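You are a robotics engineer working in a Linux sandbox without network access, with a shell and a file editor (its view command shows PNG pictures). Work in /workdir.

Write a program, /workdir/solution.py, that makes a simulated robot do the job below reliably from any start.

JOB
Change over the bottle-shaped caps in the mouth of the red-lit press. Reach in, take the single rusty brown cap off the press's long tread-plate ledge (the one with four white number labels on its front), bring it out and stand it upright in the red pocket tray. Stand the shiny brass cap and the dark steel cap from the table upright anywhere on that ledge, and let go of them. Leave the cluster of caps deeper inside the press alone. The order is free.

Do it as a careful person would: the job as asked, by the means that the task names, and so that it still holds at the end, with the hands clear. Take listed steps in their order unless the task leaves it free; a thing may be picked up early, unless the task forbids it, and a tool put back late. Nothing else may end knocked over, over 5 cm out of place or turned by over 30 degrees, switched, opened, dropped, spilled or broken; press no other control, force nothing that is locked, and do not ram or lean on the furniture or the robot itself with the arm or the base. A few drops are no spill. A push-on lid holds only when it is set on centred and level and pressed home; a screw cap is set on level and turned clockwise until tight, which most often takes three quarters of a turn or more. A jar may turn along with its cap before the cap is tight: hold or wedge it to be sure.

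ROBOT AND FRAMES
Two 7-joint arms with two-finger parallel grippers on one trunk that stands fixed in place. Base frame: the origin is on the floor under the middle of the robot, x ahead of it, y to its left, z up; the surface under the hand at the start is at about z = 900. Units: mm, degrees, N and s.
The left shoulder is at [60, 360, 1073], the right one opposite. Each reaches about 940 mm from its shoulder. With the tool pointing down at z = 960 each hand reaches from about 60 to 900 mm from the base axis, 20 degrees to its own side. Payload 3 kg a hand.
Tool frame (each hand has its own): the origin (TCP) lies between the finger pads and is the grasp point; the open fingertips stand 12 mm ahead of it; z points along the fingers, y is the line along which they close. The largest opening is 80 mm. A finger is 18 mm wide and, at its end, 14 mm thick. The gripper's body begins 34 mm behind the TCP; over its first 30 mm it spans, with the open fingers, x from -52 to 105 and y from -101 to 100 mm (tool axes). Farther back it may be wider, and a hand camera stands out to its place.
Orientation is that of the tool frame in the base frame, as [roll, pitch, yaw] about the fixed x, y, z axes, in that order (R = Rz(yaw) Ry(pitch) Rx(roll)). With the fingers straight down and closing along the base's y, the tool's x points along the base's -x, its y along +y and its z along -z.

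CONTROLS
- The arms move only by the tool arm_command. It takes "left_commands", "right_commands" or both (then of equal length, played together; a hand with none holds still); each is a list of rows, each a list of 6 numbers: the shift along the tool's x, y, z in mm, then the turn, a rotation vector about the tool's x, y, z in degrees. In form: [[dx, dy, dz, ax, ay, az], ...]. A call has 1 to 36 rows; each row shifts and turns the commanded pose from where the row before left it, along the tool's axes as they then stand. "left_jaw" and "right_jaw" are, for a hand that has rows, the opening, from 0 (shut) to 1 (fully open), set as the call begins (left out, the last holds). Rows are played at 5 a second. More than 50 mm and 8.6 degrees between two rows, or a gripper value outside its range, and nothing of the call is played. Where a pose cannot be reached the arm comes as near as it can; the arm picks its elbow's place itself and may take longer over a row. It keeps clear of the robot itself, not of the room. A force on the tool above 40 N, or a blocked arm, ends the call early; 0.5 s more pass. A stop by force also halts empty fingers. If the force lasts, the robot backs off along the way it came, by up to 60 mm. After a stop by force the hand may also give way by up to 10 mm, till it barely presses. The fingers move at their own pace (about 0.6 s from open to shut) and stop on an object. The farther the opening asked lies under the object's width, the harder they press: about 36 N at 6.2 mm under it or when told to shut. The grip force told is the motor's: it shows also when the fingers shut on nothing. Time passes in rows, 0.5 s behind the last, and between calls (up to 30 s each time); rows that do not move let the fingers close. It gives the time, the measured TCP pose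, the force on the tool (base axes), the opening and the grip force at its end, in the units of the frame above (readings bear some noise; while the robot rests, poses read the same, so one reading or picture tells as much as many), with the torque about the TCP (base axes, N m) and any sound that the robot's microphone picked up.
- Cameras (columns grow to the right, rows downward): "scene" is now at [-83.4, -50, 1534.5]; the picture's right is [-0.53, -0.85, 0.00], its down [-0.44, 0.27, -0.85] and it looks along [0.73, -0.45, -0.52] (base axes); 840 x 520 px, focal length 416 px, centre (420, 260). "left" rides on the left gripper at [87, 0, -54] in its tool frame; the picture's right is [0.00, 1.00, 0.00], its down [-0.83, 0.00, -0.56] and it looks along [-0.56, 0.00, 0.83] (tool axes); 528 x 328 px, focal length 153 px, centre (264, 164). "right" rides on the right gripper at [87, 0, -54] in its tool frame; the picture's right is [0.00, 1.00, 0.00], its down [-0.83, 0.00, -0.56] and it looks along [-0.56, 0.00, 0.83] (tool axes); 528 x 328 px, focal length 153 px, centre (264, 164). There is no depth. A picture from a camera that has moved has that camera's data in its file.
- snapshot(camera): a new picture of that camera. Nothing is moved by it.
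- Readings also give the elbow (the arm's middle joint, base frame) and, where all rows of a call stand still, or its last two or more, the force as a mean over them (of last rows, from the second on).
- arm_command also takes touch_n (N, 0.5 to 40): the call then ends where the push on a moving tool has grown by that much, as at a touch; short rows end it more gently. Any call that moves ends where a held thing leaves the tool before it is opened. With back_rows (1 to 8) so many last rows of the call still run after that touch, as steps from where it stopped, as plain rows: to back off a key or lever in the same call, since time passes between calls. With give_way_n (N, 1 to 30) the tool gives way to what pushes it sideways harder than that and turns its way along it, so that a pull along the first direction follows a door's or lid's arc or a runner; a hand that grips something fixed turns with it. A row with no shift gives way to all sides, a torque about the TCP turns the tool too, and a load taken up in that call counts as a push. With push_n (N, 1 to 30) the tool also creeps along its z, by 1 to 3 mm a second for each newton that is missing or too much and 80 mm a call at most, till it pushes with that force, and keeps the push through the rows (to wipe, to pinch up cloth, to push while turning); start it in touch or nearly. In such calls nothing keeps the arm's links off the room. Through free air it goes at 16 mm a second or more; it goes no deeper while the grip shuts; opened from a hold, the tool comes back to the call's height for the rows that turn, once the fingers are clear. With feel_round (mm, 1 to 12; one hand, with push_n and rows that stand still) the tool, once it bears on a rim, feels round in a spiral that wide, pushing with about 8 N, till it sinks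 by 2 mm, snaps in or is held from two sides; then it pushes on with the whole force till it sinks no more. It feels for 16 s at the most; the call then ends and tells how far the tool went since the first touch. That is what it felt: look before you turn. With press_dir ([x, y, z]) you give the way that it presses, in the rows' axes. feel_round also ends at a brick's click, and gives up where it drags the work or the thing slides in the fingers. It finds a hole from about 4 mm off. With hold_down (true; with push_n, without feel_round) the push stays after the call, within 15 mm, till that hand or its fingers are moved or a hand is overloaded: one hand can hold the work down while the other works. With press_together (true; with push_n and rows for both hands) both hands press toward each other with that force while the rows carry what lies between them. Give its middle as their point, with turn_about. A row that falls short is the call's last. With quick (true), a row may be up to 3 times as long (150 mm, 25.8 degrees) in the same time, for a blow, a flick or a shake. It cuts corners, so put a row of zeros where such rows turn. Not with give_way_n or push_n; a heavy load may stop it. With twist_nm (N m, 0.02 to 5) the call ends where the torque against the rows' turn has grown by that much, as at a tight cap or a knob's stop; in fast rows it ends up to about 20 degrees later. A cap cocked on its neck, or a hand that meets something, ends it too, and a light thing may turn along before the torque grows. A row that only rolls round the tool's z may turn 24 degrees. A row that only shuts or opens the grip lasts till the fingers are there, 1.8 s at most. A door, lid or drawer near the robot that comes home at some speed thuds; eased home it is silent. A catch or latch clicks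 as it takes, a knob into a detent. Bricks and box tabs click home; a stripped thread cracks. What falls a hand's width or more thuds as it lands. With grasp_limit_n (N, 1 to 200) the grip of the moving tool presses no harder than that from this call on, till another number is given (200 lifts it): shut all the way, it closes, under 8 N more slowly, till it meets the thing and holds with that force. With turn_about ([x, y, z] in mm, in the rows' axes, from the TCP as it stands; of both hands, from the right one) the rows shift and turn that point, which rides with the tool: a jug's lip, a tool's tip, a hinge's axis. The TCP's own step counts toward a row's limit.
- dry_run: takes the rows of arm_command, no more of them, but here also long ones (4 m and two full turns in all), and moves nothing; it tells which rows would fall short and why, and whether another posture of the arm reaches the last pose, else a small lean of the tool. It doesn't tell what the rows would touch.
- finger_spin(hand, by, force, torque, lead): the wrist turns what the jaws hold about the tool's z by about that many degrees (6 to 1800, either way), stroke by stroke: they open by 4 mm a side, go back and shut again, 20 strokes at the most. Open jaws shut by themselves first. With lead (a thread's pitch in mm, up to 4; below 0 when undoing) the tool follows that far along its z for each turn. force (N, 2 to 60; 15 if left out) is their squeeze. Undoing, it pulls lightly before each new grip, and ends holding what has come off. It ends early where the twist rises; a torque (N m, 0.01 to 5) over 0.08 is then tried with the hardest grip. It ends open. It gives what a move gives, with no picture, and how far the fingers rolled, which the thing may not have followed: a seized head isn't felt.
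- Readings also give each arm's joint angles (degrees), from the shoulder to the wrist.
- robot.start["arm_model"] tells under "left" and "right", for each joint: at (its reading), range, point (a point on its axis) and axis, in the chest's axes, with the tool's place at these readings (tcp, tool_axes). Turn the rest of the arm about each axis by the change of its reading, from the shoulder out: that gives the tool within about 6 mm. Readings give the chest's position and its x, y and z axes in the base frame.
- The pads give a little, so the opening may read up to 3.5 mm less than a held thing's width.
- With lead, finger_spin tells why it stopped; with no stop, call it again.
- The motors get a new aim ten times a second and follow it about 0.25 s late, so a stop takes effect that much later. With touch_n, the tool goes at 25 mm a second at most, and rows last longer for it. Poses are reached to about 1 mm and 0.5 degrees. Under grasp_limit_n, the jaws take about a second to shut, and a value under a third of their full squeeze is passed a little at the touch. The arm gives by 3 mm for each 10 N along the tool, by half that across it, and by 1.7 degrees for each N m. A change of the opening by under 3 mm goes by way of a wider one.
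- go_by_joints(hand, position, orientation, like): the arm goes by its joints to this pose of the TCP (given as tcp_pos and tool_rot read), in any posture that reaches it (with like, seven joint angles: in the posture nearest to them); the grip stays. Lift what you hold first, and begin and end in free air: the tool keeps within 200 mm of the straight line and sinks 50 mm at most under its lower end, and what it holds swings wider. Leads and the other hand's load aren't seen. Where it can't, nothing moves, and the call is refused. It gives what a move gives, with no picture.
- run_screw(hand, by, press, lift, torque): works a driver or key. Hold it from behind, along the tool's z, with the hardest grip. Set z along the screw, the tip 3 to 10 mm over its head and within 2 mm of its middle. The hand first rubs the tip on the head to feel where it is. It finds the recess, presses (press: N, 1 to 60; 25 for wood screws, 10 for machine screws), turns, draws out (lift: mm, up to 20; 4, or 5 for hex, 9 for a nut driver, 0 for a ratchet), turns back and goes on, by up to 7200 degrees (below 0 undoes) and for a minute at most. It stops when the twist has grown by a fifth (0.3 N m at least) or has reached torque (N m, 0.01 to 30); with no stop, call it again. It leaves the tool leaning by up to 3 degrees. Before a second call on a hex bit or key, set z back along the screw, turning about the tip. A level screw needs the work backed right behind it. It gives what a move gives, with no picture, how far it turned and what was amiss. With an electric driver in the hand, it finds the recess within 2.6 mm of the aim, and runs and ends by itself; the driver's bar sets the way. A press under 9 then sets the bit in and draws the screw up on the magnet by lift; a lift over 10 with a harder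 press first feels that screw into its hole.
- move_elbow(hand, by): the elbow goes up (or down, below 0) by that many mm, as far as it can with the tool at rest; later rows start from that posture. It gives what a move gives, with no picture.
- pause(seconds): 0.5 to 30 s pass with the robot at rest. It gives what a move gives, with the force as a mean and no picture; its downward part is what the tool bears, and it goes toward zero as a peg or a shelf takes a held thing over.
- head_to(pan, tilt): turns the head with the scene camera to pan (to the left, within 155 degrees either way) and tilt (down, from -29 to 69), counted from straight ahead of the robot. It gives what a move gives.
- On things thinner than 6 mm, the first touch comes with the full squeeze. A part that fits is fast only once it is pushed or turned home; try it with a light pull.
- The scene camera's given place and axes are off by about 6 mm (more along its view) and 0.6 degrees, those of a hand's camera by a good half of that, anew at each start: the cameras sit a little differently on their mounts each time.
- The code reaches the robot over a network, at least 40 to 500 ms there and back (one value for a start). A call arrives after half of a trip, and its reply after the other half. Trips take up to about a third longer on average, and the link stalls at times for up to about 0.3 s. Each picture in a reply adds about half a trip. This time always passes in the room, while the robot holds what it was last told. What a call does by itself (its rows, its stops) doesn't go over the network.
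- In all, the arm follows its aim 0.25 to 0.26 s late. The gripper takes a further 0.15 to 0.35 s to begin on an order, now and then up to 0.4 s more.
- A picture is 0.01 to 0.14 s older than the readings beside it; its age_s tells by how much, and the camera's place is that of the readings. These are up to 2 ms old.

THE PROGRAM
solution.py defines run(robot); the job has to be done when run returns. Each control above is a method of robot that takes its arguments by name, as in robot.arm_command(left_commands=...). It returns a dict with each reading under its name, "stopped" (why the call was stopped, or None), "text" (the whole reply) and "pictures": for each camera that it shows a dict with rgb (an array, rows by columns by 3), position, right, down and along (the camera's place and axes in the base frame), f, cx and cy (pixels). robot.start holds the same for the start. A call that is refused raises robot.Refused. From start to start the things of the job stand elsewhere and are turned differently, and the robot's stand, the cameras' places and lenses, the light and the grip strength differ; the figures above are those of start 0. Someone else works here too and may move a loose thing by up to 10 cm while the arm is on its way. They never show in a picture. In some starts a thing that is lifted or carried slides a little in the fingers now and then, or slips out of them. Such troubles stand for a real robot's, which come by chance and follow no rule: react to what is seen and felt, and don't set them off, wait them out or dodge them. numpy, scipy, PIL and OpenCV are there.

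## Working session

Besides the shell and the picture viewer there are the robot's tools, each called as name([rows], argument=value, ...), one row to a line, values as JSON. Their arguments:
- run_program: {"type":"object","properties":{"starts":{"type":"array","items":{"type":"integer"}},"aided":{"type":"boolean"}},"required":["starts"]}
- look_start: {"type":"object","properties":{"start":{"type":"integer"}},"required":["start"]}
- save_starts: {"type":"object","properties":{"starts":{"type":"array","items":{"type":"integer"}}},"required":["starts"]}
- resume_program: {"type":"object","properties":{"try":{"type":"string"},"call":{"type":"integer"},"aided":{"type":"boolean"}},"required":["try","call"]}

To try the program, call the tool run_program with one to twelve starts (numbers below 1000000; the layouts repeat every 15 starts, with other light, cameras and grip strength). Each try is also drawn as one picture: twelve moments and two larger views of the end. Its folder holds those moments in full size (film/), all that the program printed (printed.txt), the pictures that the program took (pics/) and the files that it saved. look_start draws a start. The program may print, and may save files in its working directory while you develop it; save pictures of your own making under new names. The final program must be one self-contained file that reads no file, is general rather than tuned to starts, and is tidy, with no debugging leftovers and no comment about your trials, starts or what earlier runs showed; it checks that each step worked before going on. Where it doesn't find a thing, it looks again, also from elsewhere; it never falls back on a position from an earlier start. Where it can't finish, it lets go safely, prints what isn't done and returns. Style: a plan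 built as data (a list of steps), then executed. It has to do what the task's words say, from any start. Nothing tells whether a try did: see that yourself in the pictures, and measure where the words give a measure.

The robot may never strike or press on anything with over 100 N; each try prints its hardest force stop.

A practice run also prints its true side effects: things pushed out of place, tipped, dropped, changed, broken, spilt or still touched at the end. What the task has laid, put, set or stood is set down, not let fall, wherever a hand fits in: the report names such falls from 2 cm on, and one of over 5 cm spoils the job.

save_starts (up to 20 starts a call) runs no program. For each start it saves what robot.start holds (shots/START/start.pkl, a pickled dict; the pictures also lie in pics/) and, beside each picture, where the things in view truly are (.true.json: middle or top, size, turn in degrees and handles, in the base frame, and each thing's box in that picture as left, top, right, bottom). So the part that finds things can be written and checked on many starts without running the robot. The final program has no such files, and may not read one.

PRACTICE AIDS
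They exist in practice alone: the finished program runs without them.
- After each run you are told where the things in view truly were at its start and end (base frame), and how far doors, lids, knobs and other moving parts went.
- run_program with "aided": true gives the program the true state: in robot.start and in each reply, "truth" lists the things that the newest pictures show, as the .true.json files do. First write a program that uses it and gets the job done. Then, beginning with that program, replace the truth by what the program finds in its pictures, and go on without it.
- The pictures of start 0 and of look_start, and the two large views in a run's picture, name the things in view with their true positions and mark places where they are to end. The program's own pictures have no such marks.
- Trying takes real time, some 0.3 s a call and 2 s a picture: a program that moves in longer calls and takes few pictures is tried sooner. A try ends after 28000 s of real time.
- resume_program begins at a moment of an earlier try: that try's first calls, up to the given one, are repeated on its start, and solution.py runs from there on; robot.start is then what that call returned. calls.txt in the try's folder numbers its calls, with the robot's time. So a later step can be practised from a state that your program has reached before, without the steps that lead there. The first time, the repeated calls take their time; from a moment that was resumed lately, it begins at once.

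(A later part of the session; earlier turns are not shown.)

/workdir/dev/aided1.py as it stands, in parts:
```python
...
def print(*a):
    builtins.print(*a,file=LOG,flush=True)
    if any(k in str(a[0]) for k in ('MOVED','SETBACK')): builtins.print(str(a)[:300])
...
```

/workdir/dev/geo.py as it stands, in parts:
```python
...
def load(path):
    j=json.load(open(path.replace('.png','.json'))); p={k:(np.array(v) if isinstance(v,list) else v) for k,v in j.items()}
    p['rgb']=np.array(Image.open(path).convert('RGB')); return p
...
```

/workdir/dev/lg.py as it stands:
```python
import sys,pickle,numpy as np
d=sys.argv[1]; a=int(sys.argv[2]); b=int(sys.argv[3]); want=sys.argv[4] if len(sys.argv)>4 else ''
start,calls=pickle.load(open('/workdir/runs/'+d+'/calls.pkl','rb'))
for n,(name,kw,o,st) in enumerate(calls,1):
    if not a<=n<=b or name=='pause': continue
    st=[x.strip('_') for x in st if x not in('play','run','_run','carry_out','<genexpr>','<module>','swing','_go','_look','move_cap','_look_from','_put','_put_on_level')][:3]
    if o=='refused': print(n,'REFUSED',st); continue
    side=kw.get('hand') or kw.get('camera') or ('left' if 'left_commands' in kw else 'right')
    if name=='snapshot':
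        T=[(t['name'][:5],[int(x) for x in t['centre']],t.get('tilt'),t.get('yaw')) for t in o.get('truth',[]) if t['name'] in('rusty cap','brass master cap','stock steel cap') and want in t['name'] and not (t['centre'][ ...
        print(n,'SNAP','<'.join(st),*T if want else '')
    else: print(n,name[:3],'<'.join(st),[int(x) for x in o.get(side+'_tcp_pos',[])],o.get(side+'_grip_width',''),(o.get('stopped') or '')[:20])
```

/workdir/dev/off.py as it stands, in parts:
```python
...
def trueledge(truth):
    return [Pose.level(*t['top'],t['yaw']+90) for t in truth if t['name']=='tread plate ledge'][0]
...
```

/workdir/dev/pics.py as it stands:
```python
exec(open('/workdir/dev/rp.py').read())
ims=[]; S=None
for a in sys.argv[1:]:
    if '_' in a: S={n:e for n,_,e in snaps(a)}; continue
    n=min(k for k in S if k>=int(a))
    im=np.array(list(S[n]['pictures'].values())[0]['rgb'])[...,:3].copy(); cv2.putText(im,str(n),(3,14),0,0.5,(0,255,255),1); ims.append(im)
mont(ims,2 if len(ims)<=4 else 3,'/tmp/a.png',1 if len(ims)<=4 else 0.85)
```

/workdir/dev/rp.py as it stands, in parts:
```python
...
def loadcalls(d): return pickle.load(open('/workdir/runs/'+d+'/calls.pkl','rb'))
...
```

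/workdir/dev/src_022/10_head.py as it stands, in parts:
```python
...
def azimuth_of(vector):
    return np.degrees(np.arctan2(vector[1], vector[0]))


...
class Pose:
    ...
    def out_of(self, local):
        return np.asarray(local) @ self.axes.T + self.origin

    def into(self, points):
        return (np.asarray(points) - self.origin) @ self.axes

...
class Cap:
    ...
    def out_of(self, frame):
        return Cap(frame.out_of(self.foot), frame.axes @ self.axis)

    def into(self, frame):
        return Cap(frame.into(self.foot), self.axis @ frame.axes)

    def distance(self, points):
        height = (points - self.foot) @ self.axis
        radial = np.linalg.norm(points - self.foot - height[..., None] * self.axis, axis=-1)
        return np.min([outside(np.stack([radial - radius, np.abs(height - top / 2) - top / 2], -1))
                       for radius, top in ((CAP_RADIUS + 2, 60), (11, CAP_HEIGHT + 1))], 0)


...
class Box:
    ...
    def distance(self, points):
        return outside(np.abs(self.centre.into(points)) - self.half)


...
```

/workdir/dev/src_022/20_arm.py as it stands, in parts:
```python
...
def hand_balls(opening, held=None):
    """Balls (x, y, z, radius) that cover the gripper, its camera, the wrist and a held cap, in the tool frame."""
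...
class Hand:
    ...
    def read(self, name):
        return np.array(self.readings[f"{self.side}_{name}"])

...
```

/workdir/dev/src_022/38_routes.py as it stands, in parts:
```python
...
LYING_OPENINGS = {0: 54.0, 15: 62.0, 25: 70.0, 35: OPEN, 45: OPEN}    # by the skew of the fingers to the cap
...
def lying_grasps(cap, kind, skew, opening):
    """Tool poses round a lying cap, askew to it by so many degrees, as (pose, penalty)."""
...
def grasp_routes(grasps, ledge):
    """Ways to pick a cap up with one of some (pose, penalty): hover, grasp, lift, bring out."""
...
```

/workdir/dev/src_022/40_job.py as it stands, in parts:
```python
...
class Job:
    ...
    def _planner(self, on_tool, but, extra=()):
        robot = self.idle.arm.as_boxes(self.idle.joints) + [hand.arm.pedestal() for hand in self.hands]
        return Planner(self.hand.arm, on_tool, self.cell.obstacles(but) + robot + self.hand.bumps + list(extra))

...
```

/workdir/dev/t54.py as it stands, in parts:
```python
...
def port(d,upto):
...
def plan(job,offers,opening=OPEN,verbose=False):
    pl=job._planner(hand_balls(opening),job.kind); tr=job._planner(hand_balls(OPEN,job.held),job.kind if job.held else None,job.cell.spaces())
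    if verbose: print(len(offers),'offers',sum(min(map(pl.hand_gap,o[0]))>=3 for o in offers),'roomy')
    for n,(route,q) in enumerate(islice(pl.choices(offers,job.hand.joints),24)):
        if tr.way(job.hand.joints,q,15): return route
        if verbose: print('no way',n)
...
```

run_program(starts=[141,147,157,112,116,145,160,161,162,163,164,166], aided=true)

```text
start 141: the program ran to its end; ended at 258 s after 130 calls; force stops 0; side effects: none; picture: runs/022_start141/film.png
truly, at the start (base frame, mm): rusty cap middle [905.0, 313.0, 1205.0], turned -112.0 degrees; pocket tray middle [316.0, 320.0, 915.0], turned -90.0 degrees; brass master cap middle [298.0, 488.0, 939.0], turned 33.0 degrees; tread plate ledge top [905.0, 650.0, 1166.0], turned -90.0 degrees; stock steel cap middle [339.0, 584.0, 939.0], turned -177.0 degrees; breaker box door middle [587.0, -722.0, 1102.0], turned to 0.0 degrees (shut 0.0, open 115.0); wash pan middle [515.0, -350.0, 948.0], turned -90.0 degrees; right start button middle [535.0, 395.0, 962.0], slid to -0.0 (shut 0.0, open 4.0); scouring sponge middle [496.0, 540.0, 916.0]
truly, at the end (base frame, mm): rusty cap middle [347.0, 257.0, 945.0], turned 47.0 degrees; pocket tray middle [316.0, 320.0, 915.0], turned -90.0 degrees; brass master cap middle [875.0, 524.0, 1205.0], turned 163.0 degrees; tread plate ledge top [905.0, 650.0, 1166.0], turned -90.0 degrees; stock steel cap middle [874.0, 376.0, 1205.0], turned -111.0 degrees; right start button middle [535.0, 395.0, 962.0], slid to -0.0 (shut 0.0, open 4.0); pocket tray middle [514.0, 190.0, 915.0], turned -93.0 degrees; scouring sponge middle [496.0, 540.0, 916.0]
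truly, parts that move: breaker box door turns from 0 (shut) to 115 (open) degrees: 0 at the start, 0 to 0 on the way, 0 at the end; right start button slides from 0 (shut) to 4 (open) mm: -0 at the start, -0 to -0 on the way, -0 at the end; gauge plunger slides from 0 (shut) to 32 (open) mm: -0 at the start, -0 to -0 on the way, -0 at the end; parts scale tare button slides from 0 (shut) to 2 (open) mm: -0 at the start, -0 to -0 on the way, -0 at the end; right pin carriage slides from 0 (shut) to 485 (open) mm: 215 at the start, 215 to 215 on the way, 215 at the end; right press ram slides from 0 (shut) to 92 (open) mm: 0.1 at the start, 0.1 to 0.1 on the way, 0.1 at the end; left start button slides from 0 (shut) to 4 (open) mm: -0 at the start, -0 to -0 on the way, -0 at the end
stand the steel cap on the ledge: the cap slid down to its neck, and was set back
All three caps stand in their places.
cpu 29 clock 258.1

start 147: the program ran to its end; ended at 491 s after 216 calls; force stops 0; side effects: cap rusty tipped; picture: runs/022_start147/film.png
truly, at the start (base frame, mm): rusty cap middle [879.0, -421.0, 1205.0], turned -102.0 degrees; pocket tray middle [377.0, -430.0, 915.0], turned -90.0 degrees; brass master cap middle [347.0, -255.0, 939.0], turned -112.0 degrees; tread plate ledge top [855.0, -100.0, 1166.0], turned -90.0 degrees; stock steel cap middle [406.0, -75.0, 939.0], turned 64.0 degrees; right start button middle [485.0, -355.0, 962.0], slid to -0.0 (shut 0.0, open 4.0); left start button middle [485.0, 155.0, 962.0], slid to -0.0 (shut 0.0, open 4.0)
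truly, at the end (base frame, mm): rusty cap middle [440.0, -459.0, 918.0], turned -2.0 degrees; pocket tray middle [345.0, -425.0, 915.0], turned -85.0 degrees; brass master cap middle [829.0, -349.0, 1205.0], turned 41.0 degrees; tread plate ledge top [855.0, -100.0, 1166.0], turned -90.0 degrees; stock steel cap middle [826.0, -22.0, 1205.0], turned 17.0 degrees; right start button middle [485.0, -355.0, 962.0], slid to -0.0 (shut 0.0, open 4.0); scouring sponge middle [567.0, -173.0, 916.0]; pocket tray middle [575.0, -560.0, 915.0], turned -93.0 degrees
truly, parts that move: right start button slides from 0 (shut) to 4 (open) mm: -0 at the start, -0 to -0 on the way, -0 at the end; left start button slides from 0 (shut) to 4 (open) mm: -0 at the start, -0 to -0 on the way, -0 at the end; parts scale tare button slides from 0 (shut) to 2 (open) mm: -0 at the start, -0 to -0 on the way, -0 at the end; right pin carriage slides from 0 (shut) to 485 (open) mm: 215 at the start, 215 to 215 on the way, 215 at the end; right press ram slides from 0 (shut) to 92 (open) mm: 0.1 at the start, 0.1 to 0.1 on the way, 0.1 at the end; left pin carriage slides from 0 (shut) to 485 (open) mm: 0 at the start, 0 to 0 on the way, 0 at the end
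stand the rusty cap in the tray: the fingers are empty
stand the rusty cap in the tray: the arm finds no way there
stand the rusty cap in the tray: the arm finds no way there
stand the rusty cap in the tray: the arm finds no way there
stand the rusty cap in the tray: the arm finds no way there
stand the rusty cap in the tray: the arm finds no way there
stand the steel cap on the ledge: the fingers are empty
stand the brass cap on the ledge: the fingers are empty
check the rusty cap: the arm finds no way there
check the rusty cap: the arm finds no way there
check the rusty cap: the arm finds no way there
Not done: the rusty cap is not known to stand in the tray
cpu 98 clock 490.5

start 157: the program ran to its end; ended at 865 s after 565 calls; force stops 0; side effects: cap rusty tipped; picture: runs/022_start157/film.png
truly, at the start (base frame, mm): rusty cap middle [872.0, -483.0, 1205.0], turned -59.0 degrees; pocket tray middle [289.0, -480.0, 915.0], turned -90.0 degrees; brass master cap middle [290.0, -297.0, 939.0], turned 167.0 degrees; tread plate ledge top [855.0, -150.0, 1166.0], turned -90.0 degrees; stock steel cap middle [321.0, 18.0, 939.0], turned 143.0 degrees; right start button middle [485.0, -405.0, 962.0], slid to -0.0 (shut 0.0, open 4.0)
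truly, at the end (base frame, mm): pocket tray middle [289.0, -480.0, 915.0], turned -90.0 degrees; brass master cap middle [829.0, -198.0, 1205.0], turned -76.0 degrees; tread plate ledge top [855.0, -150.0, 1166.0], turned -90.0 degrees; stock steel cap middle [829.0, -348.0, 1205.0], turned -160.0 degrees; right start button middle [485.0, -405.0, 962.0], slid to -0.0 (shut 0.0, open 4.0); scouring sponge middle [469.0, -260.0, 916.0]; pocket tray middle [487.0, -610.0, 915.0], turned -93.0 degrees
truly, parts that move: right start button slides from 0 (shut) to 4 (open) mm: -0 at the start, -0 to -0 on the way, -0 at the end; gauge plunger slides from 0 (shut) to 32 (open) mm: -0 at the start, -0 to -0 on the way, -0 at the end; parts scale tare button slides from 0 (shut) to 2 (open) mm: -0 at the start, -0 to -0 on the way, -0 at the end; right pin carriage slides from 0 (shut) to 485 (open) mm: 215 at the start, 215 to 215 on the way, 215 at the end; right press ram slides from 0 (shut) to 92 (open) mm: 0.1 at the start, 0.1 to 0.1 on the way, 0.1 at the end; left start button slides from 0 (shut) to 4 (open) mm: -0 at the start, -0 to -0 on the way, -0 at the end; left pin carriage slides from 0 (shut) to 485 (open) mm: 0 at the start, 0 to 0 on the way, 0 at the end; ring lift switch turns from 0 (shut) to 60 (open) degrees: 0 at the start, 0 to 0 on the way, 0 at the end
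stand the rusty cap in the tray: the fingers are empty
stand the rusty cap in the tray: it is nowhere to be seen
stand the rusty cap in the tray: it is nowhere to be seen
stand the rusty cap in the tray: it is nowhere to be seen
stand the rusty cap in the tray: it is nowhere to be seen
stand the rusty cap in the tray: it is nowhere to be seen
stand the steel cap on the ledge: the fingers are empty
stand the brass cap on the ledge: the cap slid down to its neck, and was set back
check the rusty cap: it is nowhere to be seen
check the rusty cap: it is nowhere to be seen
check the rusty cap: it is nowhere to be seen
Not done: the rusty cap is not known to stand in the tray
cpu 68 clock 864.8

start 112: the program ran to its end; ended at 403 s after 217 calls; force stops 0; side effects: cap master tipped; picture: runs/022_start112/film.png
truly, at the start (base frame, mm): rusty cap middle [872.0, -483.0, 1205.0], turned -59.0 degrees; pocket tray middle [289.0, -480.0, 915.0], turned -90.0 degrees; brass master cap middle [290.0, -297.0, 939.0], turned 167.0 degrees; tread plate ledge top [855.0, -150.0, 1166.0], turned -90.0 degrees; stock steel cap middle [321.0, 18.0, 939.0], turned 143.0 degrees; left start button middle [485.0, 105.0, 962.0], slid to -0.0 (shut 0.0, open 4.0)
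truly, at the end (base frame, mm): rusty cap middle [321.0, -544.0, 945.0], turned 163.0 degrees; pocket tray middle [289.0, -480.0, 915.0], turned -90.0 degrees; brass master cap middle [888.0, -479.0, 918.0], turned -175.0 degrees; tread plate ledge top [855.0, -150.0, 1166.0], turned -90.0 degrees; stock steel cap middle [826.0, -349.0, 1205.0], turned 147.0 degrees; right start button middle [485.0, -405.0, 962.0], slid to -0.0 (shut 0.0, open 4.0); scouring sponge middle [469.0, -260.0, 916.0]; pocket tray middle [487.0, -610.0, 915.0], turned -93.0 degrees
truly, parts that move: left start button slides from 0 (shut) to 4 (open) mm: -0 at the start, -0 to -0 on the way, -0 at the end; right start button slides from 0 (shut) to 4 (open) mm: -0 at the start, -0 to -0 on the way, -0 at the end; gauge plunger slides from 0 (shut) to 32 (open) mm: -0 at the start, -0 to -0 on the way, -0 at the end; parts scale tare button slides from 0 (shut) to 2 (open) mm: -0 at the start, -0 to -0 on the way, -0 at the end; right pin carriage slides from 0 (shut) to 485 (open) mm: 215 at the start, 215 to 215 on the way, 215 at the end; right press ram slides from 0 (shut) to 92 (open) mm: 0.1 at the start, 0.1 to 0.1 on the way, 0.1 at the end; left pin carriage slides from 0 (shut) to 485 (open) mm: 0 at the start, 0 to 0 on the way, 0 at the end
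stand the brass cap on the ledge: the fingers are empty
stand the brass cap on the ledge: the arm finds no way there
stand the brass cap on the ledge: the arm finds no way there
stand the brass cap on the ledge: the arm finds no way there
stand the brass cap on the ledge: the arm finds no way there
stand the brass cap on the ledge: the arm finds no way there
check the brass cap: the arm finds no way there
check the brass cap: the arm finds no way there
check the brass cap: the arm finds no way there
Not done: the brass cap is not known to stand on the ledge
cpu 87 clock 402.5

start 116: the program ran to its end; ended at 469 s after 263 calls; force stops 0; side effects: none; picture: runs/022_start116/film.png
truly, at the start (base frame, mm): rusty cap middle [912.0, -269.0, 1205.0], turned 47.0 degrees; pocket tray middle [282.0, -280.0, 915.0], turned -90.0 degrees; brass master cap middle [278.0, -72.0, 939.0], turned -82.0 degrees; tread plate ledge top [905.0, 50.0, 1166.0], turned -90.0 degrees; stock steel cap middle [302.0, 102.0, 939.0], turned 37.0 degrees
truly, at the end (base frame, mm): rusty cap middle [314.0, -343.0, 945.0], turned 128.0 degrees; pocket tray middle [282.0, -280.0, 915.0], turned -90.0 degrees; brass master cap middle [876.0, -25.0, 1205.0], turned -18.0 degrees; tread plate ledge top [905.0, 50.0, 1166.0], turned -90.0 degrees; stock steel cap middle [878.0, -201.0, 1205.0], turned -121.0 degrees; right start button middle [535.0, -205.0, 962.0], slid to -0.0 (shut 0.0, open 4.0); pocket tray middle [481.0, -410.0, 915.0], turned -93.0 degrees; gauge plunger middle [295.0, -690.0, 1152.0], slid to -0.0 (shut 0.0, open 32.0); scouring sponge middle [462.0, -60.0, 916.0]
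truly, parts that move: gauge plunger slides from 0 (shut) to 32 (open) mm: -0 at the start, -0 to -0 on the way, -0 at the end; right start button slides from 0 (shut) to 4 (open) mm: -0 at the start, -0 to -0 on the way, -0 at the end; right pin carriage slides from 0 (shut) to 485 (open) mm: 215 at the start, 215 to 215 on the way, 215 at the end; right press ram slides from 0 (shut) to 92 (open) mm: 0.1 at the start, 0.1 to 0.1 on the way, 0.1 at the end; left start button slides from 0 (shut) to 4 (open) mm: -0 at the start, -0 to -0 on the way, -0 at the end; parts scale tare button slides from 0 (shut) to 2 (open) mm: -0 at the start, -0 to -0 on the way, -0 at the end
stand the rusty cap in the tray: the fingers are empty
stand the rusty cap in the tray: the fingers are empty
stand the brass cap on the ledge: the fingers are empty
stand the brass cap on the ledge: the fingers are empty
All three caps stand in their places.
cpu 66 clock 469.1

start 145: the program ran to its end; ended at 216 s after 129 calls; force stops 0; side effects: none; picture: runs/022_start145/film.png
truly, at the start (base frame, mm): rusty cap middle [835.0, -330.0, 1205.0], turned -90.0 degrees; pocket tray middle [279.0, -330.0, 915.0], turned -90.0 degrees; brass master cap middle [267.0, -120.0, 939.0], turned -131.0 degrees; tread plate ledge top [855.0, 0.0, 1166.0], turned -90.0 degrees; stock steel cap middle [311.0, 36.0, 939.0], turned 28.0 degrees
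truly, at the end (base frame, mm): rusty cap middle [310.0, -393.0, 945.0], turned 123.0 degrees; pocket tray middle [279.0, -330.0, 915.0], turned -90.0 degrees; brass master cap middle [826.0, -98.0, 1205.0], turned 6.0 degrees; tread plate ledge top [855.0, 0.0, 1166.0], turned -90.0 degrees; stock steel cap middle [825.0, -247.0, 1205.0], turned 42.0 degrees; right start button middle [485.0, -255.0, 962.0], slid to -0.0 (shut 0.0, open 4.0); pocket tray middle [477.0, -460.0, 915.0], turned -93.0 degrees; scouring sponge middle [459.0, -110.0, 916.0]
truly, parts that move: right start button slides from 0 (shut) to 4 (open) mm: -0 at the start, -0 to -0 on the way, -0 at the end; parts scale tare button slides from 0 (shut) to 2 (open) mm: -0 at the start, -0 to -0 on the way, -0 at the end; right pin carriage slides from 0 (shut) to 485 (open) mm: 215 at the start, 215 to 215 on the way, 215 at the end; left start button slides from 0 (shut) to 4 (open) mm: -0 at the start, -0 to -0 on the way, -0 at the end
stand the steel cap on the ledge: the cap slid down to its neck, and was set back
All three caps stand in their places.
cpu 32 clock 216.1

start 160: the program ran to its end; ended at 227 s after 120 calls; force stops 0; side effects: none; picture: runs/022_start160/film.png
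truly, at the start (base frame, mm): rusty cap middle [835.0, -330.0, 1205.0], turned -90.0 degrees; pocket tray middle [279.0, -330.0, 915.0], turned -90.0 degrees; brass master cap middle [267.0, -120.0, 939.0], turned -131.0 degrees; tread plate ledge top [855.0, 0.0, 1166.0], turned -90.0 degrees; stock steel cap middle [311.0, 36.0, 939.0], turned 28.0 degrees
truly, at the end (base frame, mm): rusty cap middle [310.0, -394.0, 945.0], turned 90.0 degrees; pocket tray middle [279.0, -330.0, 915.0], turned -90.0 degrees; brass master cap middle [828.0, -99.0, 1205.0], turned 10.0 degrees; tread plate ledge top [855.0, 0.0, 1166.0], turned -90.0 degrees; stock steel cap middle [826.0, -248.0, 1205.0], turned -109.0 degrees; right start button middle [485.0, -255.0, 962.0], slid to -0.0 (shut 0.0, open 4.0); pocket tray middle [477.0, -460.0, 915.0], turned -93.0 degrees; scouring sponge middle [459.0, -110.0, 916.0]
truly, parts that move: gauge plunger slides from 0 (shut) to 32 (open) mm: -0 at the start, -0 to -0 on the way, -0 at the end; right start button slides from 0 (shut) to 4 (open) mm: -0 at the start, -0 to -0 on the way, -0 at the end; right pin carriage slides from 0 (shut) to 485 (open) mm: 215 at the start, 215 to 215 on the way, 215 at the end; left start button slides from 0 (shut) to 4 (open) mm: -0 at the start, -0 to -0 on the way, -0 at the end; inner right press ram slides from 0 (shut) to 92 (open) mm: 0.1 at the start, 0.1 to 0.1 on the way, 0.1 at the end
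All three caps stand in their places.
cpu 28 clock 226.8

start 161: the program ran to its end; ended at 236 s after 107 calls; force stops 0; side effects: none; picture: runs/022_start161/film.png
truly, at the start (base frame, mm): rusty cap middle [912.0, -269.0, 1205.0], turned 47.0 degrees; pocket tray middle [282.0, -280.0, 915.0], turned -90.0 degrees; brass master cap middle [278.0, -72.0, 939.0], turned -82.0 degrees; tread plate ledge top [905.0, 50.0, 1166.0], turned -90.0 degrees; stock steel cap middle [302.0, 102.0, 939.0], turned 37.0 degrees
truly, at the end (base frame, mm): rusty cap middle [313.0, -343.0, 945.0], turned -119.0 degrees; pocket tray middle [282.0, -280.0, 915.0], turned -90.0 degrees; brass master cap middle [871.0, -51.0, 1205.0], turned 68.0 degrees; tread plate ledge top [905.0, 50.0, 1166.0], turned -90.0 degrees; stock steel cap middle [875.0, -201.0, 1205.0], turned -104.0 degrees; right start button middle [535.0, -205.0, 962.0], slid to -0.0 (shut 0.0, open 4.0); pocket tray middle [480.0, -410.0, 915.0], turned -93.0 degrees; gauge plunger middle [295.0, -690.0, 1152.0], slid to -0.0 (shut 0.0, open 32.0); scouring sponge middle [462.0, -60.0, 916.0]
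truly, parts that move: gauge plunger slides from 0 (shut) to 32 (open) mm: -0 at the start, -0 to -0 on the way, -0 at the end; right start button slides from 0 (shut) to 4 (open) mm: -0 at the start, -0 to -0 on the way, -0 at the end; right pin carriage slides from 0 (shut) to 485 (open) mm: 215 at the start, 215 to 215 on the way, 215 at the end; right press ram slides from 0 (shut) to 92 (open) mm: 0.1 at the start, 0.1 to 0.1 on the way, 0.1 at the end; left start button slides from 0 (shut) to 4 (open) mm: -0 at the start, -0 to -0 on the way, -0 at the end
All three caps stand in their places.
cpu 23 clock 235.6

start 162: the program ran to its end; ended at 202 s after 110 calls; force stops 0; side effects: none; picture: runs/022_start162/film.png
truly, at the start (base frame, mm): rusty cap middle [879.0, -421.0, 1205.0], turned -102.0 degrees; pocket tray middle [377.0, -430.0, 915.0], turned -90.0 degrees; brass master cap middle [347.0, -255.0, 939.0], turned -112.0 degrees; tread plate ledge top [855.0, -100.0, 1166.0], turned -90.0 degrees; stock steel cap middle [406.0, -75.0, 939.0], turned 64.0 degrees
truly, at the end (base frame, mm): rusty cap middle [346.0, -493.0, 945.0], turned 118.0 degrees; pocket tray middle [377.0, -430.0, 915.0], turned -90.0 degrees; brass master cap middle [824.0, -200.0, 1205.0], turned 8.0 degrees; tread plate ledge top [855.0, -100.0, 1166.0], turned -90.0 degrees; stock steel cap middle [826.0, -349.0, 1205.0], turned -66.0 degrees; right start button middle [485.0, -355.0, 962.0], slid to -0.0 (shut 0.0, open 4.0); scouring sponge middle [557.0, -210.0, 916.0]; pocket tray middle [575.0, -560.0, 915.0], turned -93.0 degrees
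truly, parts that move: right start button slides from 0 (shut) to 4 (open) mm: -0 at the start, -0 to -0 on the way, -0 at the end; parts scale tare button slides from 0 (shut) to 2 (open) mm: -0 at the start, -0 to -0 on the way, -0 at the end; right pin carriage slides from 0 (shut) to 485 (open) mm: 215 at the start, 215 to 215 on the way, 215 at the end; right press ram slides from 0 (shut) to 92 (open) mm: 0.1 at the start, 0.1 to 0.1 on the way, 0.1 at the end; left start button slides from 0 (shut) to 4 (open) mm: -0 at the start, -0 to -0 on the way, -0 at the end
All three caps stand in their places.
cpu 26 clock 201.7

start 163: the program ran to its end; ended at 781 s after 397 calls; force stops 0; side effects: cap master tipped; picture: runs/022_start163/film.png
truly, at the start (base frame, mm): rusty cap middle [867.0, -273.0, 1205.0], turned -105.0 degrees; pocket tray middle [325.0, -280.0, 915.0], turned -90.0 degrees; brass master cap middle [289.0, -107.0, 939.0], turned 159.0 degrees; tread plate ledge top [905.0, 50.0, 1166.0], turned -90.0 degrees; stock steel cap middle [335.0, 203.0, 939.0], turned -154.0 degrees
truly, at the end (base frame, mm): rusty cap middle [356.0, -345.0, 945.0], turned 106.0 degrees; pocket tray middle [325.0, -280.0, 915.0], turned -90.0 degrees; brass master cap middle [930.0, -431.0, 918.0], turned -83.0 degrees; tread plate ledge top [905.0, 50.0, 1166.0], turned -90.0 degrees; stock steel cap middle [874.0, -98.0, 1205.0], turned -48.0 degrees; right start button middle [535.0, -205.0, 962.0], slid to -0.0 (shut 0.0, open 4.0); pocket tray middle [523.0, -410.0, 915.0], turned -93.0 degrees; gauge plunger middle [295.0, -690.0, 1152.0], slid to -0.0 (shut 0.0, open 32.0); scouring sponge middle [505.0, -60.0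, 916.0]
truly, parts that move: gauge plunger slides from 0 (shut) to 32 (open) mm: -0 at the start, -0 to -0 on the way, -0 at the end; right start button slides from 0 (shut) to 4 (open) mm: -0 at the start, -0 to -0 on the way, -0 at the end; parts scale tare button slides from 0 (shut) to 2 (open) mm: -0 at the start, -0 to -0 on the way, -0 at the end; right pin carriage slides from 0 (shut) to 485 (open) mm: 215 at the start, 215 to 215 on the way, 215 at the end; left start button slides from 0 (shut) to 4 (open) mm: -0 at the start, -0 to -0 on the way, -0 at the end
stand the steel cap on the ledge: the fingers are empty
stand the steel cap on the ledge: the fingers are empty
stand the steel cap on the ledge: the fingers are empty
stand the steel cap on the ledge: the fingers are empty
stand the brass cap on the ledge: the fingers are empty
stand the brass cap on the ledge: the fingers are empty
stand the brass cap on the ledge: the fingers are empty
stand the brass cap on the ledge: the fingers are empty
stand the brass cap on the ledge: the arm finds no way there
stand the brass cap on the ledge: the arm finds no way there
stand the brass cap on the ledge: the arm finds no way there
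stand the brass cap on the ledge: the arm finds no way there
stand the brass cap on the ledge: the arm finds no way there
check the brass cap: the arm finds no way there
check the brass cap: the arm finds no way there
check the brass cap: the arm finds no way there
Not done: the brass cap is not known to stand on the ledge
cpu 121 clock 780.7

start 164: the program ran to its end; ended at 193 s after 106 calls; force stops 0; side effects: none; picture: runs/022_start164/film.png
truly, at the start (base frame, mm): rusty cap middle [875.0, -361.0, 1205.0], turned 91.0 degrees; pocket tray middle [369.0, -380.0, 915.0], turned -90.0 degrees; brass master cap middle [368.0, -216.0, 939.0], turned -4.0 degrees; tread plate ledge top [855.0, -50.0, 1166.0], turned -90.0 degrees; stock steel cap middle [385.0, -87.0, 939.0], turned 51.0 degrees; left start button middle [485.0, 205.0, 962.0], slid to -0.0 (shut 0.0, open 4.0)
truly, at the end (base frame, mm): rusty cap middle [338.0, -443.0, 945.0], turned -74.0 degrees; pocket tray middle [369.0, -380.0, 915.0], turned -90.0 degrees; brass master cap middle [828.0, -150.0, 1205.0], turned 97.0 degrees; tread plate ledge top [855.0, -50.0, 1166.0], turned -90.0 degrees; stock steel cap middle [830.0, -303.0, 1205.0], turned -119.0 degrees; right start button middle [485.0, -305.0, 962.0], slid to -0.0 (shut 0.0, open 4.0); pocket tray middle [567.0, -510.0, 915.0], turned -93.0 degrees; scouring sponge middle [549.0, -160.0, 916.0]
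truly, parts that move: left start button slides from 0 (shut) to 4 (open) mm: -0 at the start, -0 to -0 on the way, -0 at the end; gauge plunger slides from 0 (shut) to 32 (open) mm: -0 at the start, -0 to -0 on the way, -0 at the end; right start button slides from 0 (shut) to 4 (open) mm: -0 at the start, -0 to -0 on the way, -0 at the end; parts scale tare button slides from 0 (shut) to 2 (open) mm: -0 at the start, -0 to -0 on the way, -0 at the end; right pin carriage slides from 0 (shut) to 485 (open) mm: 215 at the start, 215 to 215 on the way, 215 at the end; right press ram slides from 0 (shut) to 92 (open) mm: 0.1 at the start, 0.1 to 0.1 on the way, 0.1 at the end; inner right press ram slides from 0 (shut) to 92 (open) mm: 0.1 at the start, 0.1 to 0.1 on the way, 0.1 at the end
All three caps stand in their places.
cpu 25 clock 192.6

start 166: the program ran to its end; ended at 210 s after 108 calls; force stops 0; side effects: none; picture: runs/022_start166/film.png
truly, at the start (base frame, mm): rusty cap middle [892.0, -364.0, 1205.0], turned -46.0 degrees; pocket tray middle [317.0, -380.0, 915.0], turned -90.0 degrees; brass master cap middle [322.0, -202.0, 939.0], turned 148.0 degrees; tread plate ledge top [905.0, -50.0, 1166.0], turned -90.0 degrees; stock steel cap middle [347.0, 22.0, 939.0], turned 49.0 degrees; right start button middle [535.0, -305.0, 962.0], slid to -0.0 (shut 0.0, open 4.0)
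truly, at the end (base frame, mm): rusty cap middle [347.0, -445.0, 945.0], turned -176.0 degrees; pocket tray middle [317.0, -380.0, 915.0], turned -90.0 degrees; brass master cap middle [878.0, -148.0, 1205.0], turned -81.0 degrees; tread plate ledge top [905.0, -50.0, 1166.0], turned -90.0 degrees; stock steel cap middle [875.0, -298.0, 1205.0], turned -91.0 degrees; right start button middle [535.0, -305.0, 962.0], slid to -0.0 (shut 0.0, open 4.0); pocket tray middle [515.0, -510.0, 915.0], turned -93.0 degrees; scouring sponge middle [497.0, -160.0, 916.0]
truly, parts that move: right start button slides from 0 (shut) to 4 (open) mm: -0 at the start, -0 to -0 on the way, -0 at the end; parts scale tare button slides from 0 (shut) to 2 (open) mm: -0 at the start, -0 to -0 on the way, -0 at the end; right pin carriage slides from 0 (shut) to 485 (open) mm: 215 at the start, 215 to 215 on the way, 215 at the end; left start button slides from 0 (shut) to 4 (open) mm: -0 at the start, -0 to -0 on the way, -0 at the end; inner right press ram slides from 0 (shut) to 92 (open) mm: 0.1 at the start, 0.1 to 0.1 on the way, 0.1 at the end
All three caps stand in their places.
cpu 22 clock 209.4
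```

```bash
cd /workdir/dev; python drops.py 022_start147 022_start157 022_start112 022_start163 | grep -v released | cut -c1-175; python lg.py 022_start157 25 29 rusty; python lg.py 022_start112 100 135 brass | grep SNAP;  python lg.py 022_start163 330 360 brass | grep SNAP; python lg.py 022_start147 30 60 rusty | grep SNAP
```

```text
022_start147
  27 rusty tilt 0 mid [-5. -0.  4.] tooltilt 45 w 36.9 -> [slid@29 [-267.   85.  -82.] tilt 90] LOST 6.6s arm at ledge+ [-157. -318. -112.]
       landed at ledge+ [-415. -359.] z 918.0 tilt 90 yaw -2.0
  87 stock tilt 0 mid [-4. -0.  5.] tooltilt 45 w 36.5 -> [slid@92 [-109.  -32.  227.] tilt 90] LOST 10.6s go_ at ledge+ [-370.  -23.   -2.]
       landed at ledge+ [-359.   59.] z 918.0 tilt 90 yaw 110.0
  134 brass tilt 0 mid [-3. -0.  6.] tooltilt 45 w 36.3 -> [slid@139 [-0. -0.  4.] tilt 27] [slid@143 [-216.  -67.  244.] tilt 90] LOST 19.0s arm at ledge+ [-158. -250.   86.]
       landed at ledge+ [-129. -186.] z 918.0 tilt 90 yaw -29.0
022_start157
  26 rusty tilt 0 mid [-5.  0.  3.] tooltilt 45 w 36.1 -> LOST 1.9s arm at ledge+ [ -25. -332.   86.]
  307 stock tilt 0 mid [-4.  1.  6.] tooltilt 45 w 35.8 -> [slid@312 [141. -70. 275.] tilt 90] LOST 9.3s go_ at ledge+ [-515.  163.    1.]
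       landed at ledge+ [-588.  -24.] z 918.0 tilt 90 yaw -14.0
022_start112
  85 brass tilt 0 mid [-3.  0.  4.] tooltilt 45 w 36.5 -> [slid@95 [-188.  279.  277.] tilt 91] LOST 16.9s arm at ledge+ [-32. -50.  86.]
       landed at ledge+ [  33. -329.] z 918.0 tilt 90 yaw -175.0
022_start163
  55 stock tilt 0 mid [-5. -0.  3.] tooltilt 45 w 35.8 -> [slid@60 [ 43.   1. 147.] tilt 102] LOST 9.1s go_ at ledge+ [-395.   10. -111.]
       landed at ledge+ [-436.   65.] z 918.0 tilt 90 yaw -113.0
  78 stock tilt 90 mid [ 5. -0.  7.] tooltilt 51 w 36.5 -> [slid@85 [198.  34.  12.] tilt 90] LOST 12.6s go_ at ledge+ [-159. -249. -107.]
       landed at ledge+ [-289. -164.] z 918.0 tilt 90 yaw 130.0
  107 stock tilt 90 mid [-10.  -0.   7.] tooltilt 28 w 36.7 -> [slid@108 [14.  3. 40.] tilt 90] LOST 2.1s arm at ledge+ [-278. -159. -205.]
       landed at ledge+ [-290. -173.] z 918.0 tilt 90 yaw 135.0
  128 stock tilt 90 mid [-9.  0.  6.] tooltilt 28 w 36.8 -> [slid@133 [-116.  -89.  127.] tilt 48] [slid@134 [  -3. -173.  -80.] tilt 90] LOST 10.3s go_ at ledge+ [-200. -150.
       landed at ledge+ [-250.   16.] z 918.0 tilt 90 yaw -170.0
  176 brass tilt 0 mid [-3.  0.  5.] tooltilt 45 w 36.1 -> [slid@182 [-130.  -17.   55.] tilt 90] LOST 11.9s go_ at ledge+ [-159. -298. -111.]
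       landed at ledge+ [-211. -282.] z 918.0 tilt 90 yaw -150.0
  204 brass tilt 90 mid [-10.   0.   4.] tooltilt 12 w 36.3 -> [slid@205 [ 6.  3. 41.] tilt 90] LOST 2.1s arm at ledge+ [-216. -272. -204.]
       landed at ledge+ [-207. -282.] z 918.0 tilt 90 yaw -148.0
  228 brass tilt 90 mid [-10.   0.   7.] tooltilt 28 w 36.7 -> [slid@237 [-232.  -17.  108.] tilt 90] LOST 17.6s arm at ledge+ [-158. -297.   20.]
       landed at ledge+ [-171. -281.] z 918.0 tilt 90 yaw 21.0
  258 brass tilt 90 mid [ 5. -0. 10.] tooltilt 52 w 37.1 -> [slid@267 [  20. -109.  403.] tilt 90] LOST 16.2s arm at ledge+ [-159. -298.   91.]
       landed at ledge+ [  25. -481.] z 918.0 tilt 90 yaw -83.0
25 arm glide<close_on_standing<pick [874, -482, 1210] 80.1 
26 arm set_jaw<grip<close_on_standing [873, -482, 1210] 36.1 
27 arm glide<pick [830, -482, 1251] 0.2 stopped in row 6 (ri
28 arm glide<recover [806, -444, 1291] 0.2 
29 arm set_jaw<recover [806, -444, 1292] 80.0 
100 SNAP survey<search<locate ('brass', [888, -479, 918], 90, -175.0)
103 SNAP survey<search<locate ('brass', [888, -479, 918], 90, -175.0)
106 SNAP survey<search<locate ('brass', [888, -479, 918], 90, -175.0)
109 SNAP survey<search<locate ('brass', [888, -479, 918], 90, -175.0)
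113 SNAP inspect<search<locate ('brass', [888, -479, 918], 90, -175.0)
118 SNAP inspect<search<locate ('brass', [888, -479, 918], 90, -175.0)
124 SNAP inspect<locate ('brass', [888, -479, 918], 90, -175.0)
131 SNAP inspect<locate ('brass', [888, -479, 918], 90, -175.0)
334 SNAP inspect<locate ('brass', [930, -431, 918], 90, -83.0)
340 SNAP inspect<locate ('brass', [930, -431, 918], 90, -83.0)
350 SNAP inspect<locate<check_cap ('brass', [930, -431, 918], 90, -83.0)
356 SNAP inspect<locate<check_cap ('brass', [930, -431, 918], 90, -83.0)
34 SNAP survey<search<locate ('rusty', [440, -459, 918], 90, -2.0)
39 SNAP inspect<search<locate ('rusty', [440, -459, 918], 90, -2.0)
42 SNAP inspect<search<locate ('rusty', [440, -459, 918], 90, -2.0)
47 SNAP inspect<locate ('rusty', [440, -459, 918], 90, -2.0)
50 SNAP inspect<locate ('rusty', [440, -459, 918], 90, -2.0)
55 SNAP inspect<locate ('rusty', [440, -459, 918], 90, -2.0)
58 SNAP inspect<locate ('rusty', [440, -459, 918], 90, -2.0)
```

View /workdir/runs/022_start157/film.png

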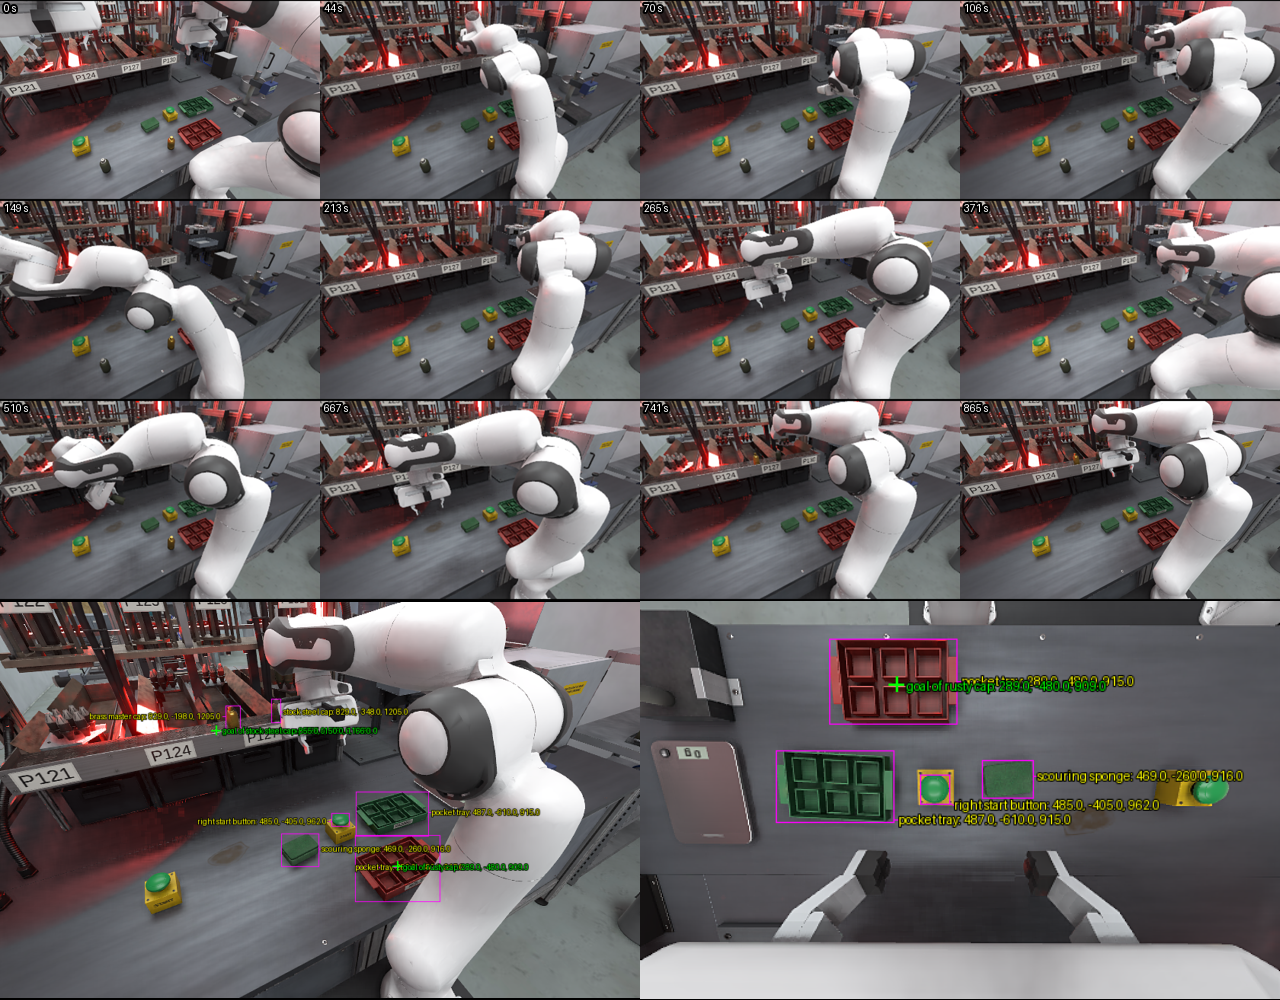

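```bash
cd /workdir/dev; cat > t57.py <<'P'
import pickle,os,numpy as np
W={}; neck=[]
for d in sorted(os.listdir('/workdir/runs')):
    if d[:3] not in('013','014','019','020','021','022') or not os.path.exists(f'/workdir/runs/{d}/calls.pkl'): continue
    start,calls=pickle.load(open(f'/workdir/runs/{d}/calls.pkl','rb')); prev={'left':80,'right':80}
    for n,(name,kw,o,st) in enumerate(calls,1):
        if o=='refused' or 'right_grip_width' not in o: continue
        for s in('left','right'):
            w=o[s+'_grip_width']
            if 8<w<30 and prev[s]>30 and s+'_jaw' not in kw: neck.append((d,n,w,[x for x in st if x.startswith('_') and x not in('_run',)][:2]))
            prev[s]=w
            if name=='pause' and 30<w<40 and '_hover' in st:
                T=[t for t in calls[n][2].get('truth',[]) if 'cap' in t['name'] and np.linalg.norm(np.array(t['centre'])-o[s+'_tcp_pos'])<40] if n<len(calls) else []
                if T: W.setdefault(T[0]['name'],[]).append((o[s+'_wrist_force'][2],o[s+'_grasp_force'],w))
for k,v in W.items(): print(k,np.median(v,0),np.percentile(np.array(v)[:,1],[0,100]),np.percentile(np.array(v)[:,2],[0,5,95,100]),len(v))
from collections import Counter
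print(Counter(tuple(x[3]) for x in neck))
P
python t57.py; python - <<'P'
import json,glob
t=json.load(open(sorted(glob.glob('/workdir/shots/300/pics/*scene.true.json'))[0]))
t=t if isinstance(t,list) else list(t.values())[0]
for x in t:
    if 'cap' in x['name']: print(x)
P
```

```text
rusty cap [-2.05 34.   36.35] [19.9 45. ] [35.  35.1 36.9 37. ] 84
stock steel cap [-1.9 34.1 36.3] [20.9 45.5] [34.9  35.1  36.76 36.9 ] 89
brass master cap [-2.  33.7 36.5] [20.6 44.9] [34.9   35.065 36.9   37.1  ] 94
Counter({('_pick',): 30, ('_go_by_joints', '_go'): 2, ('_go', '_hover'): 1, ('_touch_down', '_put_on_level'): 1})Traceback (most recent call last):
  File "<stdin>", line 4, in <module>
TypeError: 'float' object is not iterable
```

```bash
cd /workdir/dev; cat > t58.py <<'P'
exec(open('/workdir/dev/rp.py').read())
for d in sys.argv[1:]:
    start,calls=loadcalls(d); ld=trueledge(start['truth']); t0=None; print(d)
    for n,(name,kw,o,st) in enumerate(calls,1):
        if o=='refused' or 'right_tcp_pos' not in o: continue
        s='left' if int(d.split('start')[1])%15==6 else 'right'
        if kw.get(s+'_jaw',1)<0.5 and '_nudge' not in st: t0=o['clock']; print('  ',end='')
        if t0 is not None:
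            R=Rotation.from_euler('xyz',o[s+'_tool_rot'],degrees=True).as_matrix(); p=np.array(o[s+'_tcp_pos'])
            print(f"{name[:2]}{o['clock']-t0:.0f}s"+('' if name=='pause' else f"({p[0]:.0f},{p[1]:.0f},{p[2]-900:.0f} a{azimuth_of(R[:,2]):.0f})"),end=' ')
            if kw.get(s+'_jaw')==1: t0=None; print()
P
python t58.py 022_start160 022_start161 022_start162 022_start166 021_start159
```

```text
022_start160
  ar0s(836,-329,311 a-1) ar2s(828,-329,353 a-1) ar6s(697,-330,155 a1) pa7s go18s(648,-348,195 a-2) go21s(522,-376,142 a-171) go23s(381,-391,161 a-180) pa25s ar28s(311,-390,93 a-180) pa29s ar32s(310,-393,93 a180) ar37s(309,-394,51 a180) pa39s ar42s(309,-394,51 a180) 
  ar0s(312,37,45 a140) ar2s(312,36,87 a140) ar4s(367,-9,155 a140) pa5s go11s(597,-184,198 a6) go15s(698,-248,154 a0) pa17s ar20s(697,-248,352 a0) ar23s(826,-249,354 a-0) ar29s(826,-248,311 a-0) ar31s(826,-248,311 a-0) 
  ar0s(268,-120,46 a-140) ar2s(267,-121,86 a-140) ar4s(322,-74,156 a-140) pa6s go10s(572,-104,202 a-61) go13s(698,-98,155 a0) pa14s ar18s(698,-98,354 a-1) ar20s(828,-99,353 a0) ar26s(827,-99,311 a0) ar28s(827,-99,311 a0) 
022_start161
  ar0s(912,-269,310 a0) ar2s(879,-271,351 a0) ar6s(745,-269,156 a0) pa8s go14s(498,-349,206 a-139) go16s(380,-326,161 a-165) pa17s ar21s(312,-345,92 a-165) pa23s ar26s(312,-344,92 a-165) ar31s(313,-344,51 a-165) pa33s ar37s(312,-343,51 a-165) 
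  ar0s(302,102,45 a140) ar2s(302,102,88 a140) ar4s(353,55,154 a140) pa6s go12s(608,-104,196 a36) go16s(745,-202,155 a-0) pa18s ar21s(743,-203,353 a-0) ar24s(875,-199,351 a-0) ar30s(874,-201,311 a0) ar32s(875,-200,311 a0) 
  ar0s(276,-74,45 a-130) ar2s(276,-73,86 a-130) ar4s(320,-18,156 a-130) pa6s go11s(501,10,176 a-124) go13s(673,-19,275 a13) go16s(744,-50,154 a20) pa17s ar22s(742,-49,352 a20) ar24s(874,-50,352 a20) ar30s(874,-50,311 a20) ar33s(873,-50,311 a20) 
022_start162
  ar0s(879,-422,311 a-10) ar2s(830,-422,353 a-10) ar6s(696,-420,155 a-10) pa7s go11s(588,-476,201 a-80) go13s(409,-459,162 a-150) pa14s ar17s(346,-493,94 a-150) pa18s ar20s(346,-493,94 a-150) ar26s(347,-494,52 a-150) pa27s ar30s(347,-493,52 a-150) 
  ar0s(406,-75,45 a130) ar2s(405,-75,86 a130) ar4s(452,-129,157 a130) pa5s go9s(532,-199,155 a111) go12s(605,-269,185 a53) go14s(666,-323,160 a8) go16s(696,-350,155 a-0) pa17s ar20s(696,-350,353 a-0) ar23s(826,-349,352 a1) ar28s(826,-349,311 a0) ar31s(826,-349,311 a0) 
  ar0s(348,-256,45 a-120) ar2s(348,-256,87 a-120) ar4s(382,-196,155 a-121) pa5s go8s(496,-203,161 a-96) go11s(696,-200,155 a-0) pa12s ar15s(696,-200,353 a0) ar17s(824,-199,351 a0) ar23s(825,-200,311 a0) ar25s(824,-200,312 a0) 
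022_start166
  ar0s(893,-363,312 a-20) ar2s(878,-363,354 a-20) ar6s(745,-365,156 a-21) pa7s go12s(510,-422,213 a-125) go13s(407,-407,162 a-150) pa15s ar18s(346,-443,95 a-150) pa19s ar21s(348,-443,96 a-150) ar27s(346,-444,52 a-150) pa28s ar31s(346,-444,52 a-150) 
  ar0s(347,23,45 a140) ar2s(346,22,86 a140) ar4s(400,-25,156 a140) pa5s go10s(512,-83,156 a118) go12s(614,-155,184 a67) go15s(696,-228,158 a20) go17s(746,-299,155 a-0) pa18s ar22s(745,-300,352 a0) ar24s(873,-297,356 a-0) ar30s(876,-298,311 a-0) ar32s(875,-298,311 a-0) 
  ar0s(322,-202,45 a-130) ar2s(320,-200,88 a-130) ar4s(369,-147,157 a-130) pa5s go9s(485,-140,198 a-113) go12s(746,-148,155 a-0) pa13s ar17s(743,-149,353 a0) ar19s(877,-146,353 a0) ar25s(878,-148,311 a0) ar27s(878,-148,311 a0) 
021_start159
  ar0s(866,-413,310 a-20) ar2s(867,-413,352 a-20) ar6s(696,-411,153 a-20) pa7s go10s(588,-486,168 a-81) go12s(402,-457,160 a-150) pa13s ar15s(340,-492,93 a-150) pa16s ar18s(340,-494,93 a-150) ar23s(341,-495,50 a-150) pa25s ar27s(341,-495,50 a-150) 
  ar0s(358,-114,46 a-70) ar2s(359,-113,87 a-70) ar3s(334,-49,158 a-70) pa4s go9s(569,-129,200 a-35) go11s(696,-350,156 a0) pa12s ar15s(697,-350,355 a-0) ar17s(829,-348,353 a-0) ar22s(830,-347,312 a-0) ar24s(830,-347,312 a-0) 
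  ar0s(341,-232,45 a-140) ar2s(342,-233,86 a-140) ar4s(398,-187,156 a-140) pa5s go9s(567,-154,178 a54) go12s(695,-198,155 a20) pa14s ar16s(694,-198,353 a20) ar19s(834,-196,355 a20) ar24s(834,-196,311 a20) ar26s(834,-196,311 a20) 
```

```bash
cd /workdir/dev; python lg.py 022_start163 268 300 brass | grep -E 'SNAP|REFU' | head; cat > t59.py <<'P'
exec(open('/workdir/dev/t54.py').read())
job=port('022_start163',341)
cap=job.cell.caps['brass']; print(cap,job.cell.ledge.into(cap.middle))
for skew,opening in LYING_OPENINGS.items():
    print(skew,plan(job,grasp_routes(lying_grasps(cap,'brass',skew,opening),job.cell.ledge),opening,True))
pl=job._planner(hand_balls(54),job.kind)
for g,pen in lying_grasps(cap,'brass',0,54):
    if abs(azimuth_of(g.axes[:,2]))<40 and g.axes[2,0]>0.55:
        gaps=[(o.distance(g.out_of(pl.on_tool[:,:3]))-pl.on_tool[:,3]).min() for o in pl.obstacles]
        print(g.origin,round(np.degrees(np.arcsin(g.axes[2,0]))),np.argmin(gaps),round(min(gaps),1))
P
python t59.py | tail -32; python pics.py 022_start163 334 340 022_start112 113 118
```

```text
275 SNAP survey<search<locate ('brass', [930, -431, 918], 90, -83.0)
279 SNAP survey<search<locate ('brass', [930, -431, 918], 90, -83.0)
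282 SNAP inspect<search<locate ('brass', [930, -431, 918], 90, -83.0)
287 SNAP inspect<search<locate ('brass', [930, -431, 918], 90, -83.0)
292 SNAP inspect<locate ('brass', [930, -431, 918], 90, -83.0)
298 SNAP inspect<locate ('brass', [930, -431, 918], 90, -83.0)
stand the brass cap on the ledge: the arm finds no way there
stand the brass cap on the ledge: the arm finds no way there
Cap(foot=array([ 968.43, -427.27,  918.2 ]), axis=array([-1. , -0.1,  0. ])) [  24.69 -482.58 -247.8 ]
337 offers 1 roomy
0 None
164 offers 0 roomy
15 None
176 offers 0 roomy
25 None
200 offers 0 roomy
35 None
4 offers 0 roomy
45 None
[ 919.66 -431.97  919.2 ] 36 5 -26.0
[ 919.66 -431.97  923.2 ] 36 5 -26.0
[ 930.61 -430.92  919.2 ] 36 5 -37.0
[ 930.61 -430.92  923.2 ] 36 5 -37.0
[ 919.66 -431.97  919.2 ] 40 5 -19.2
[ 919.66 -431.97  923.2 ] 40 5 -19.2
[ 930.61 -430.92  919.2 ] 40 5 -30.2
[ 930.61 -430.92  923.2 ] 40 5 -30.2
[ 919.66 -431.97  919.2 ] 44 5 -12.3
[ 919.66 -431.97  923.2 ] 44 5 -12.3
[ 930.61 -430.92  923.2 ] 44 5 -23.3
[ 919.66 -431.97  919.2 ] 48 5 -5.3
[ 919.66 -431.97  923.2 ] 48 5 -5.3
[ 919.66 -431.97  919.2 ] 52 5 1.9
[ 919.66 -431.97  923.2 ] 52 5 1.9
[ 919.66 -431.97  919.2 ] 56 0 2.0
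[ 919.66 -431.97  923.2 ] 56 14 3.3
[ 919.66 -431.97  919.2 ] 60 0 -2.4
[ 919.66 -431.97  923.2 ] 60 0 1.6
```

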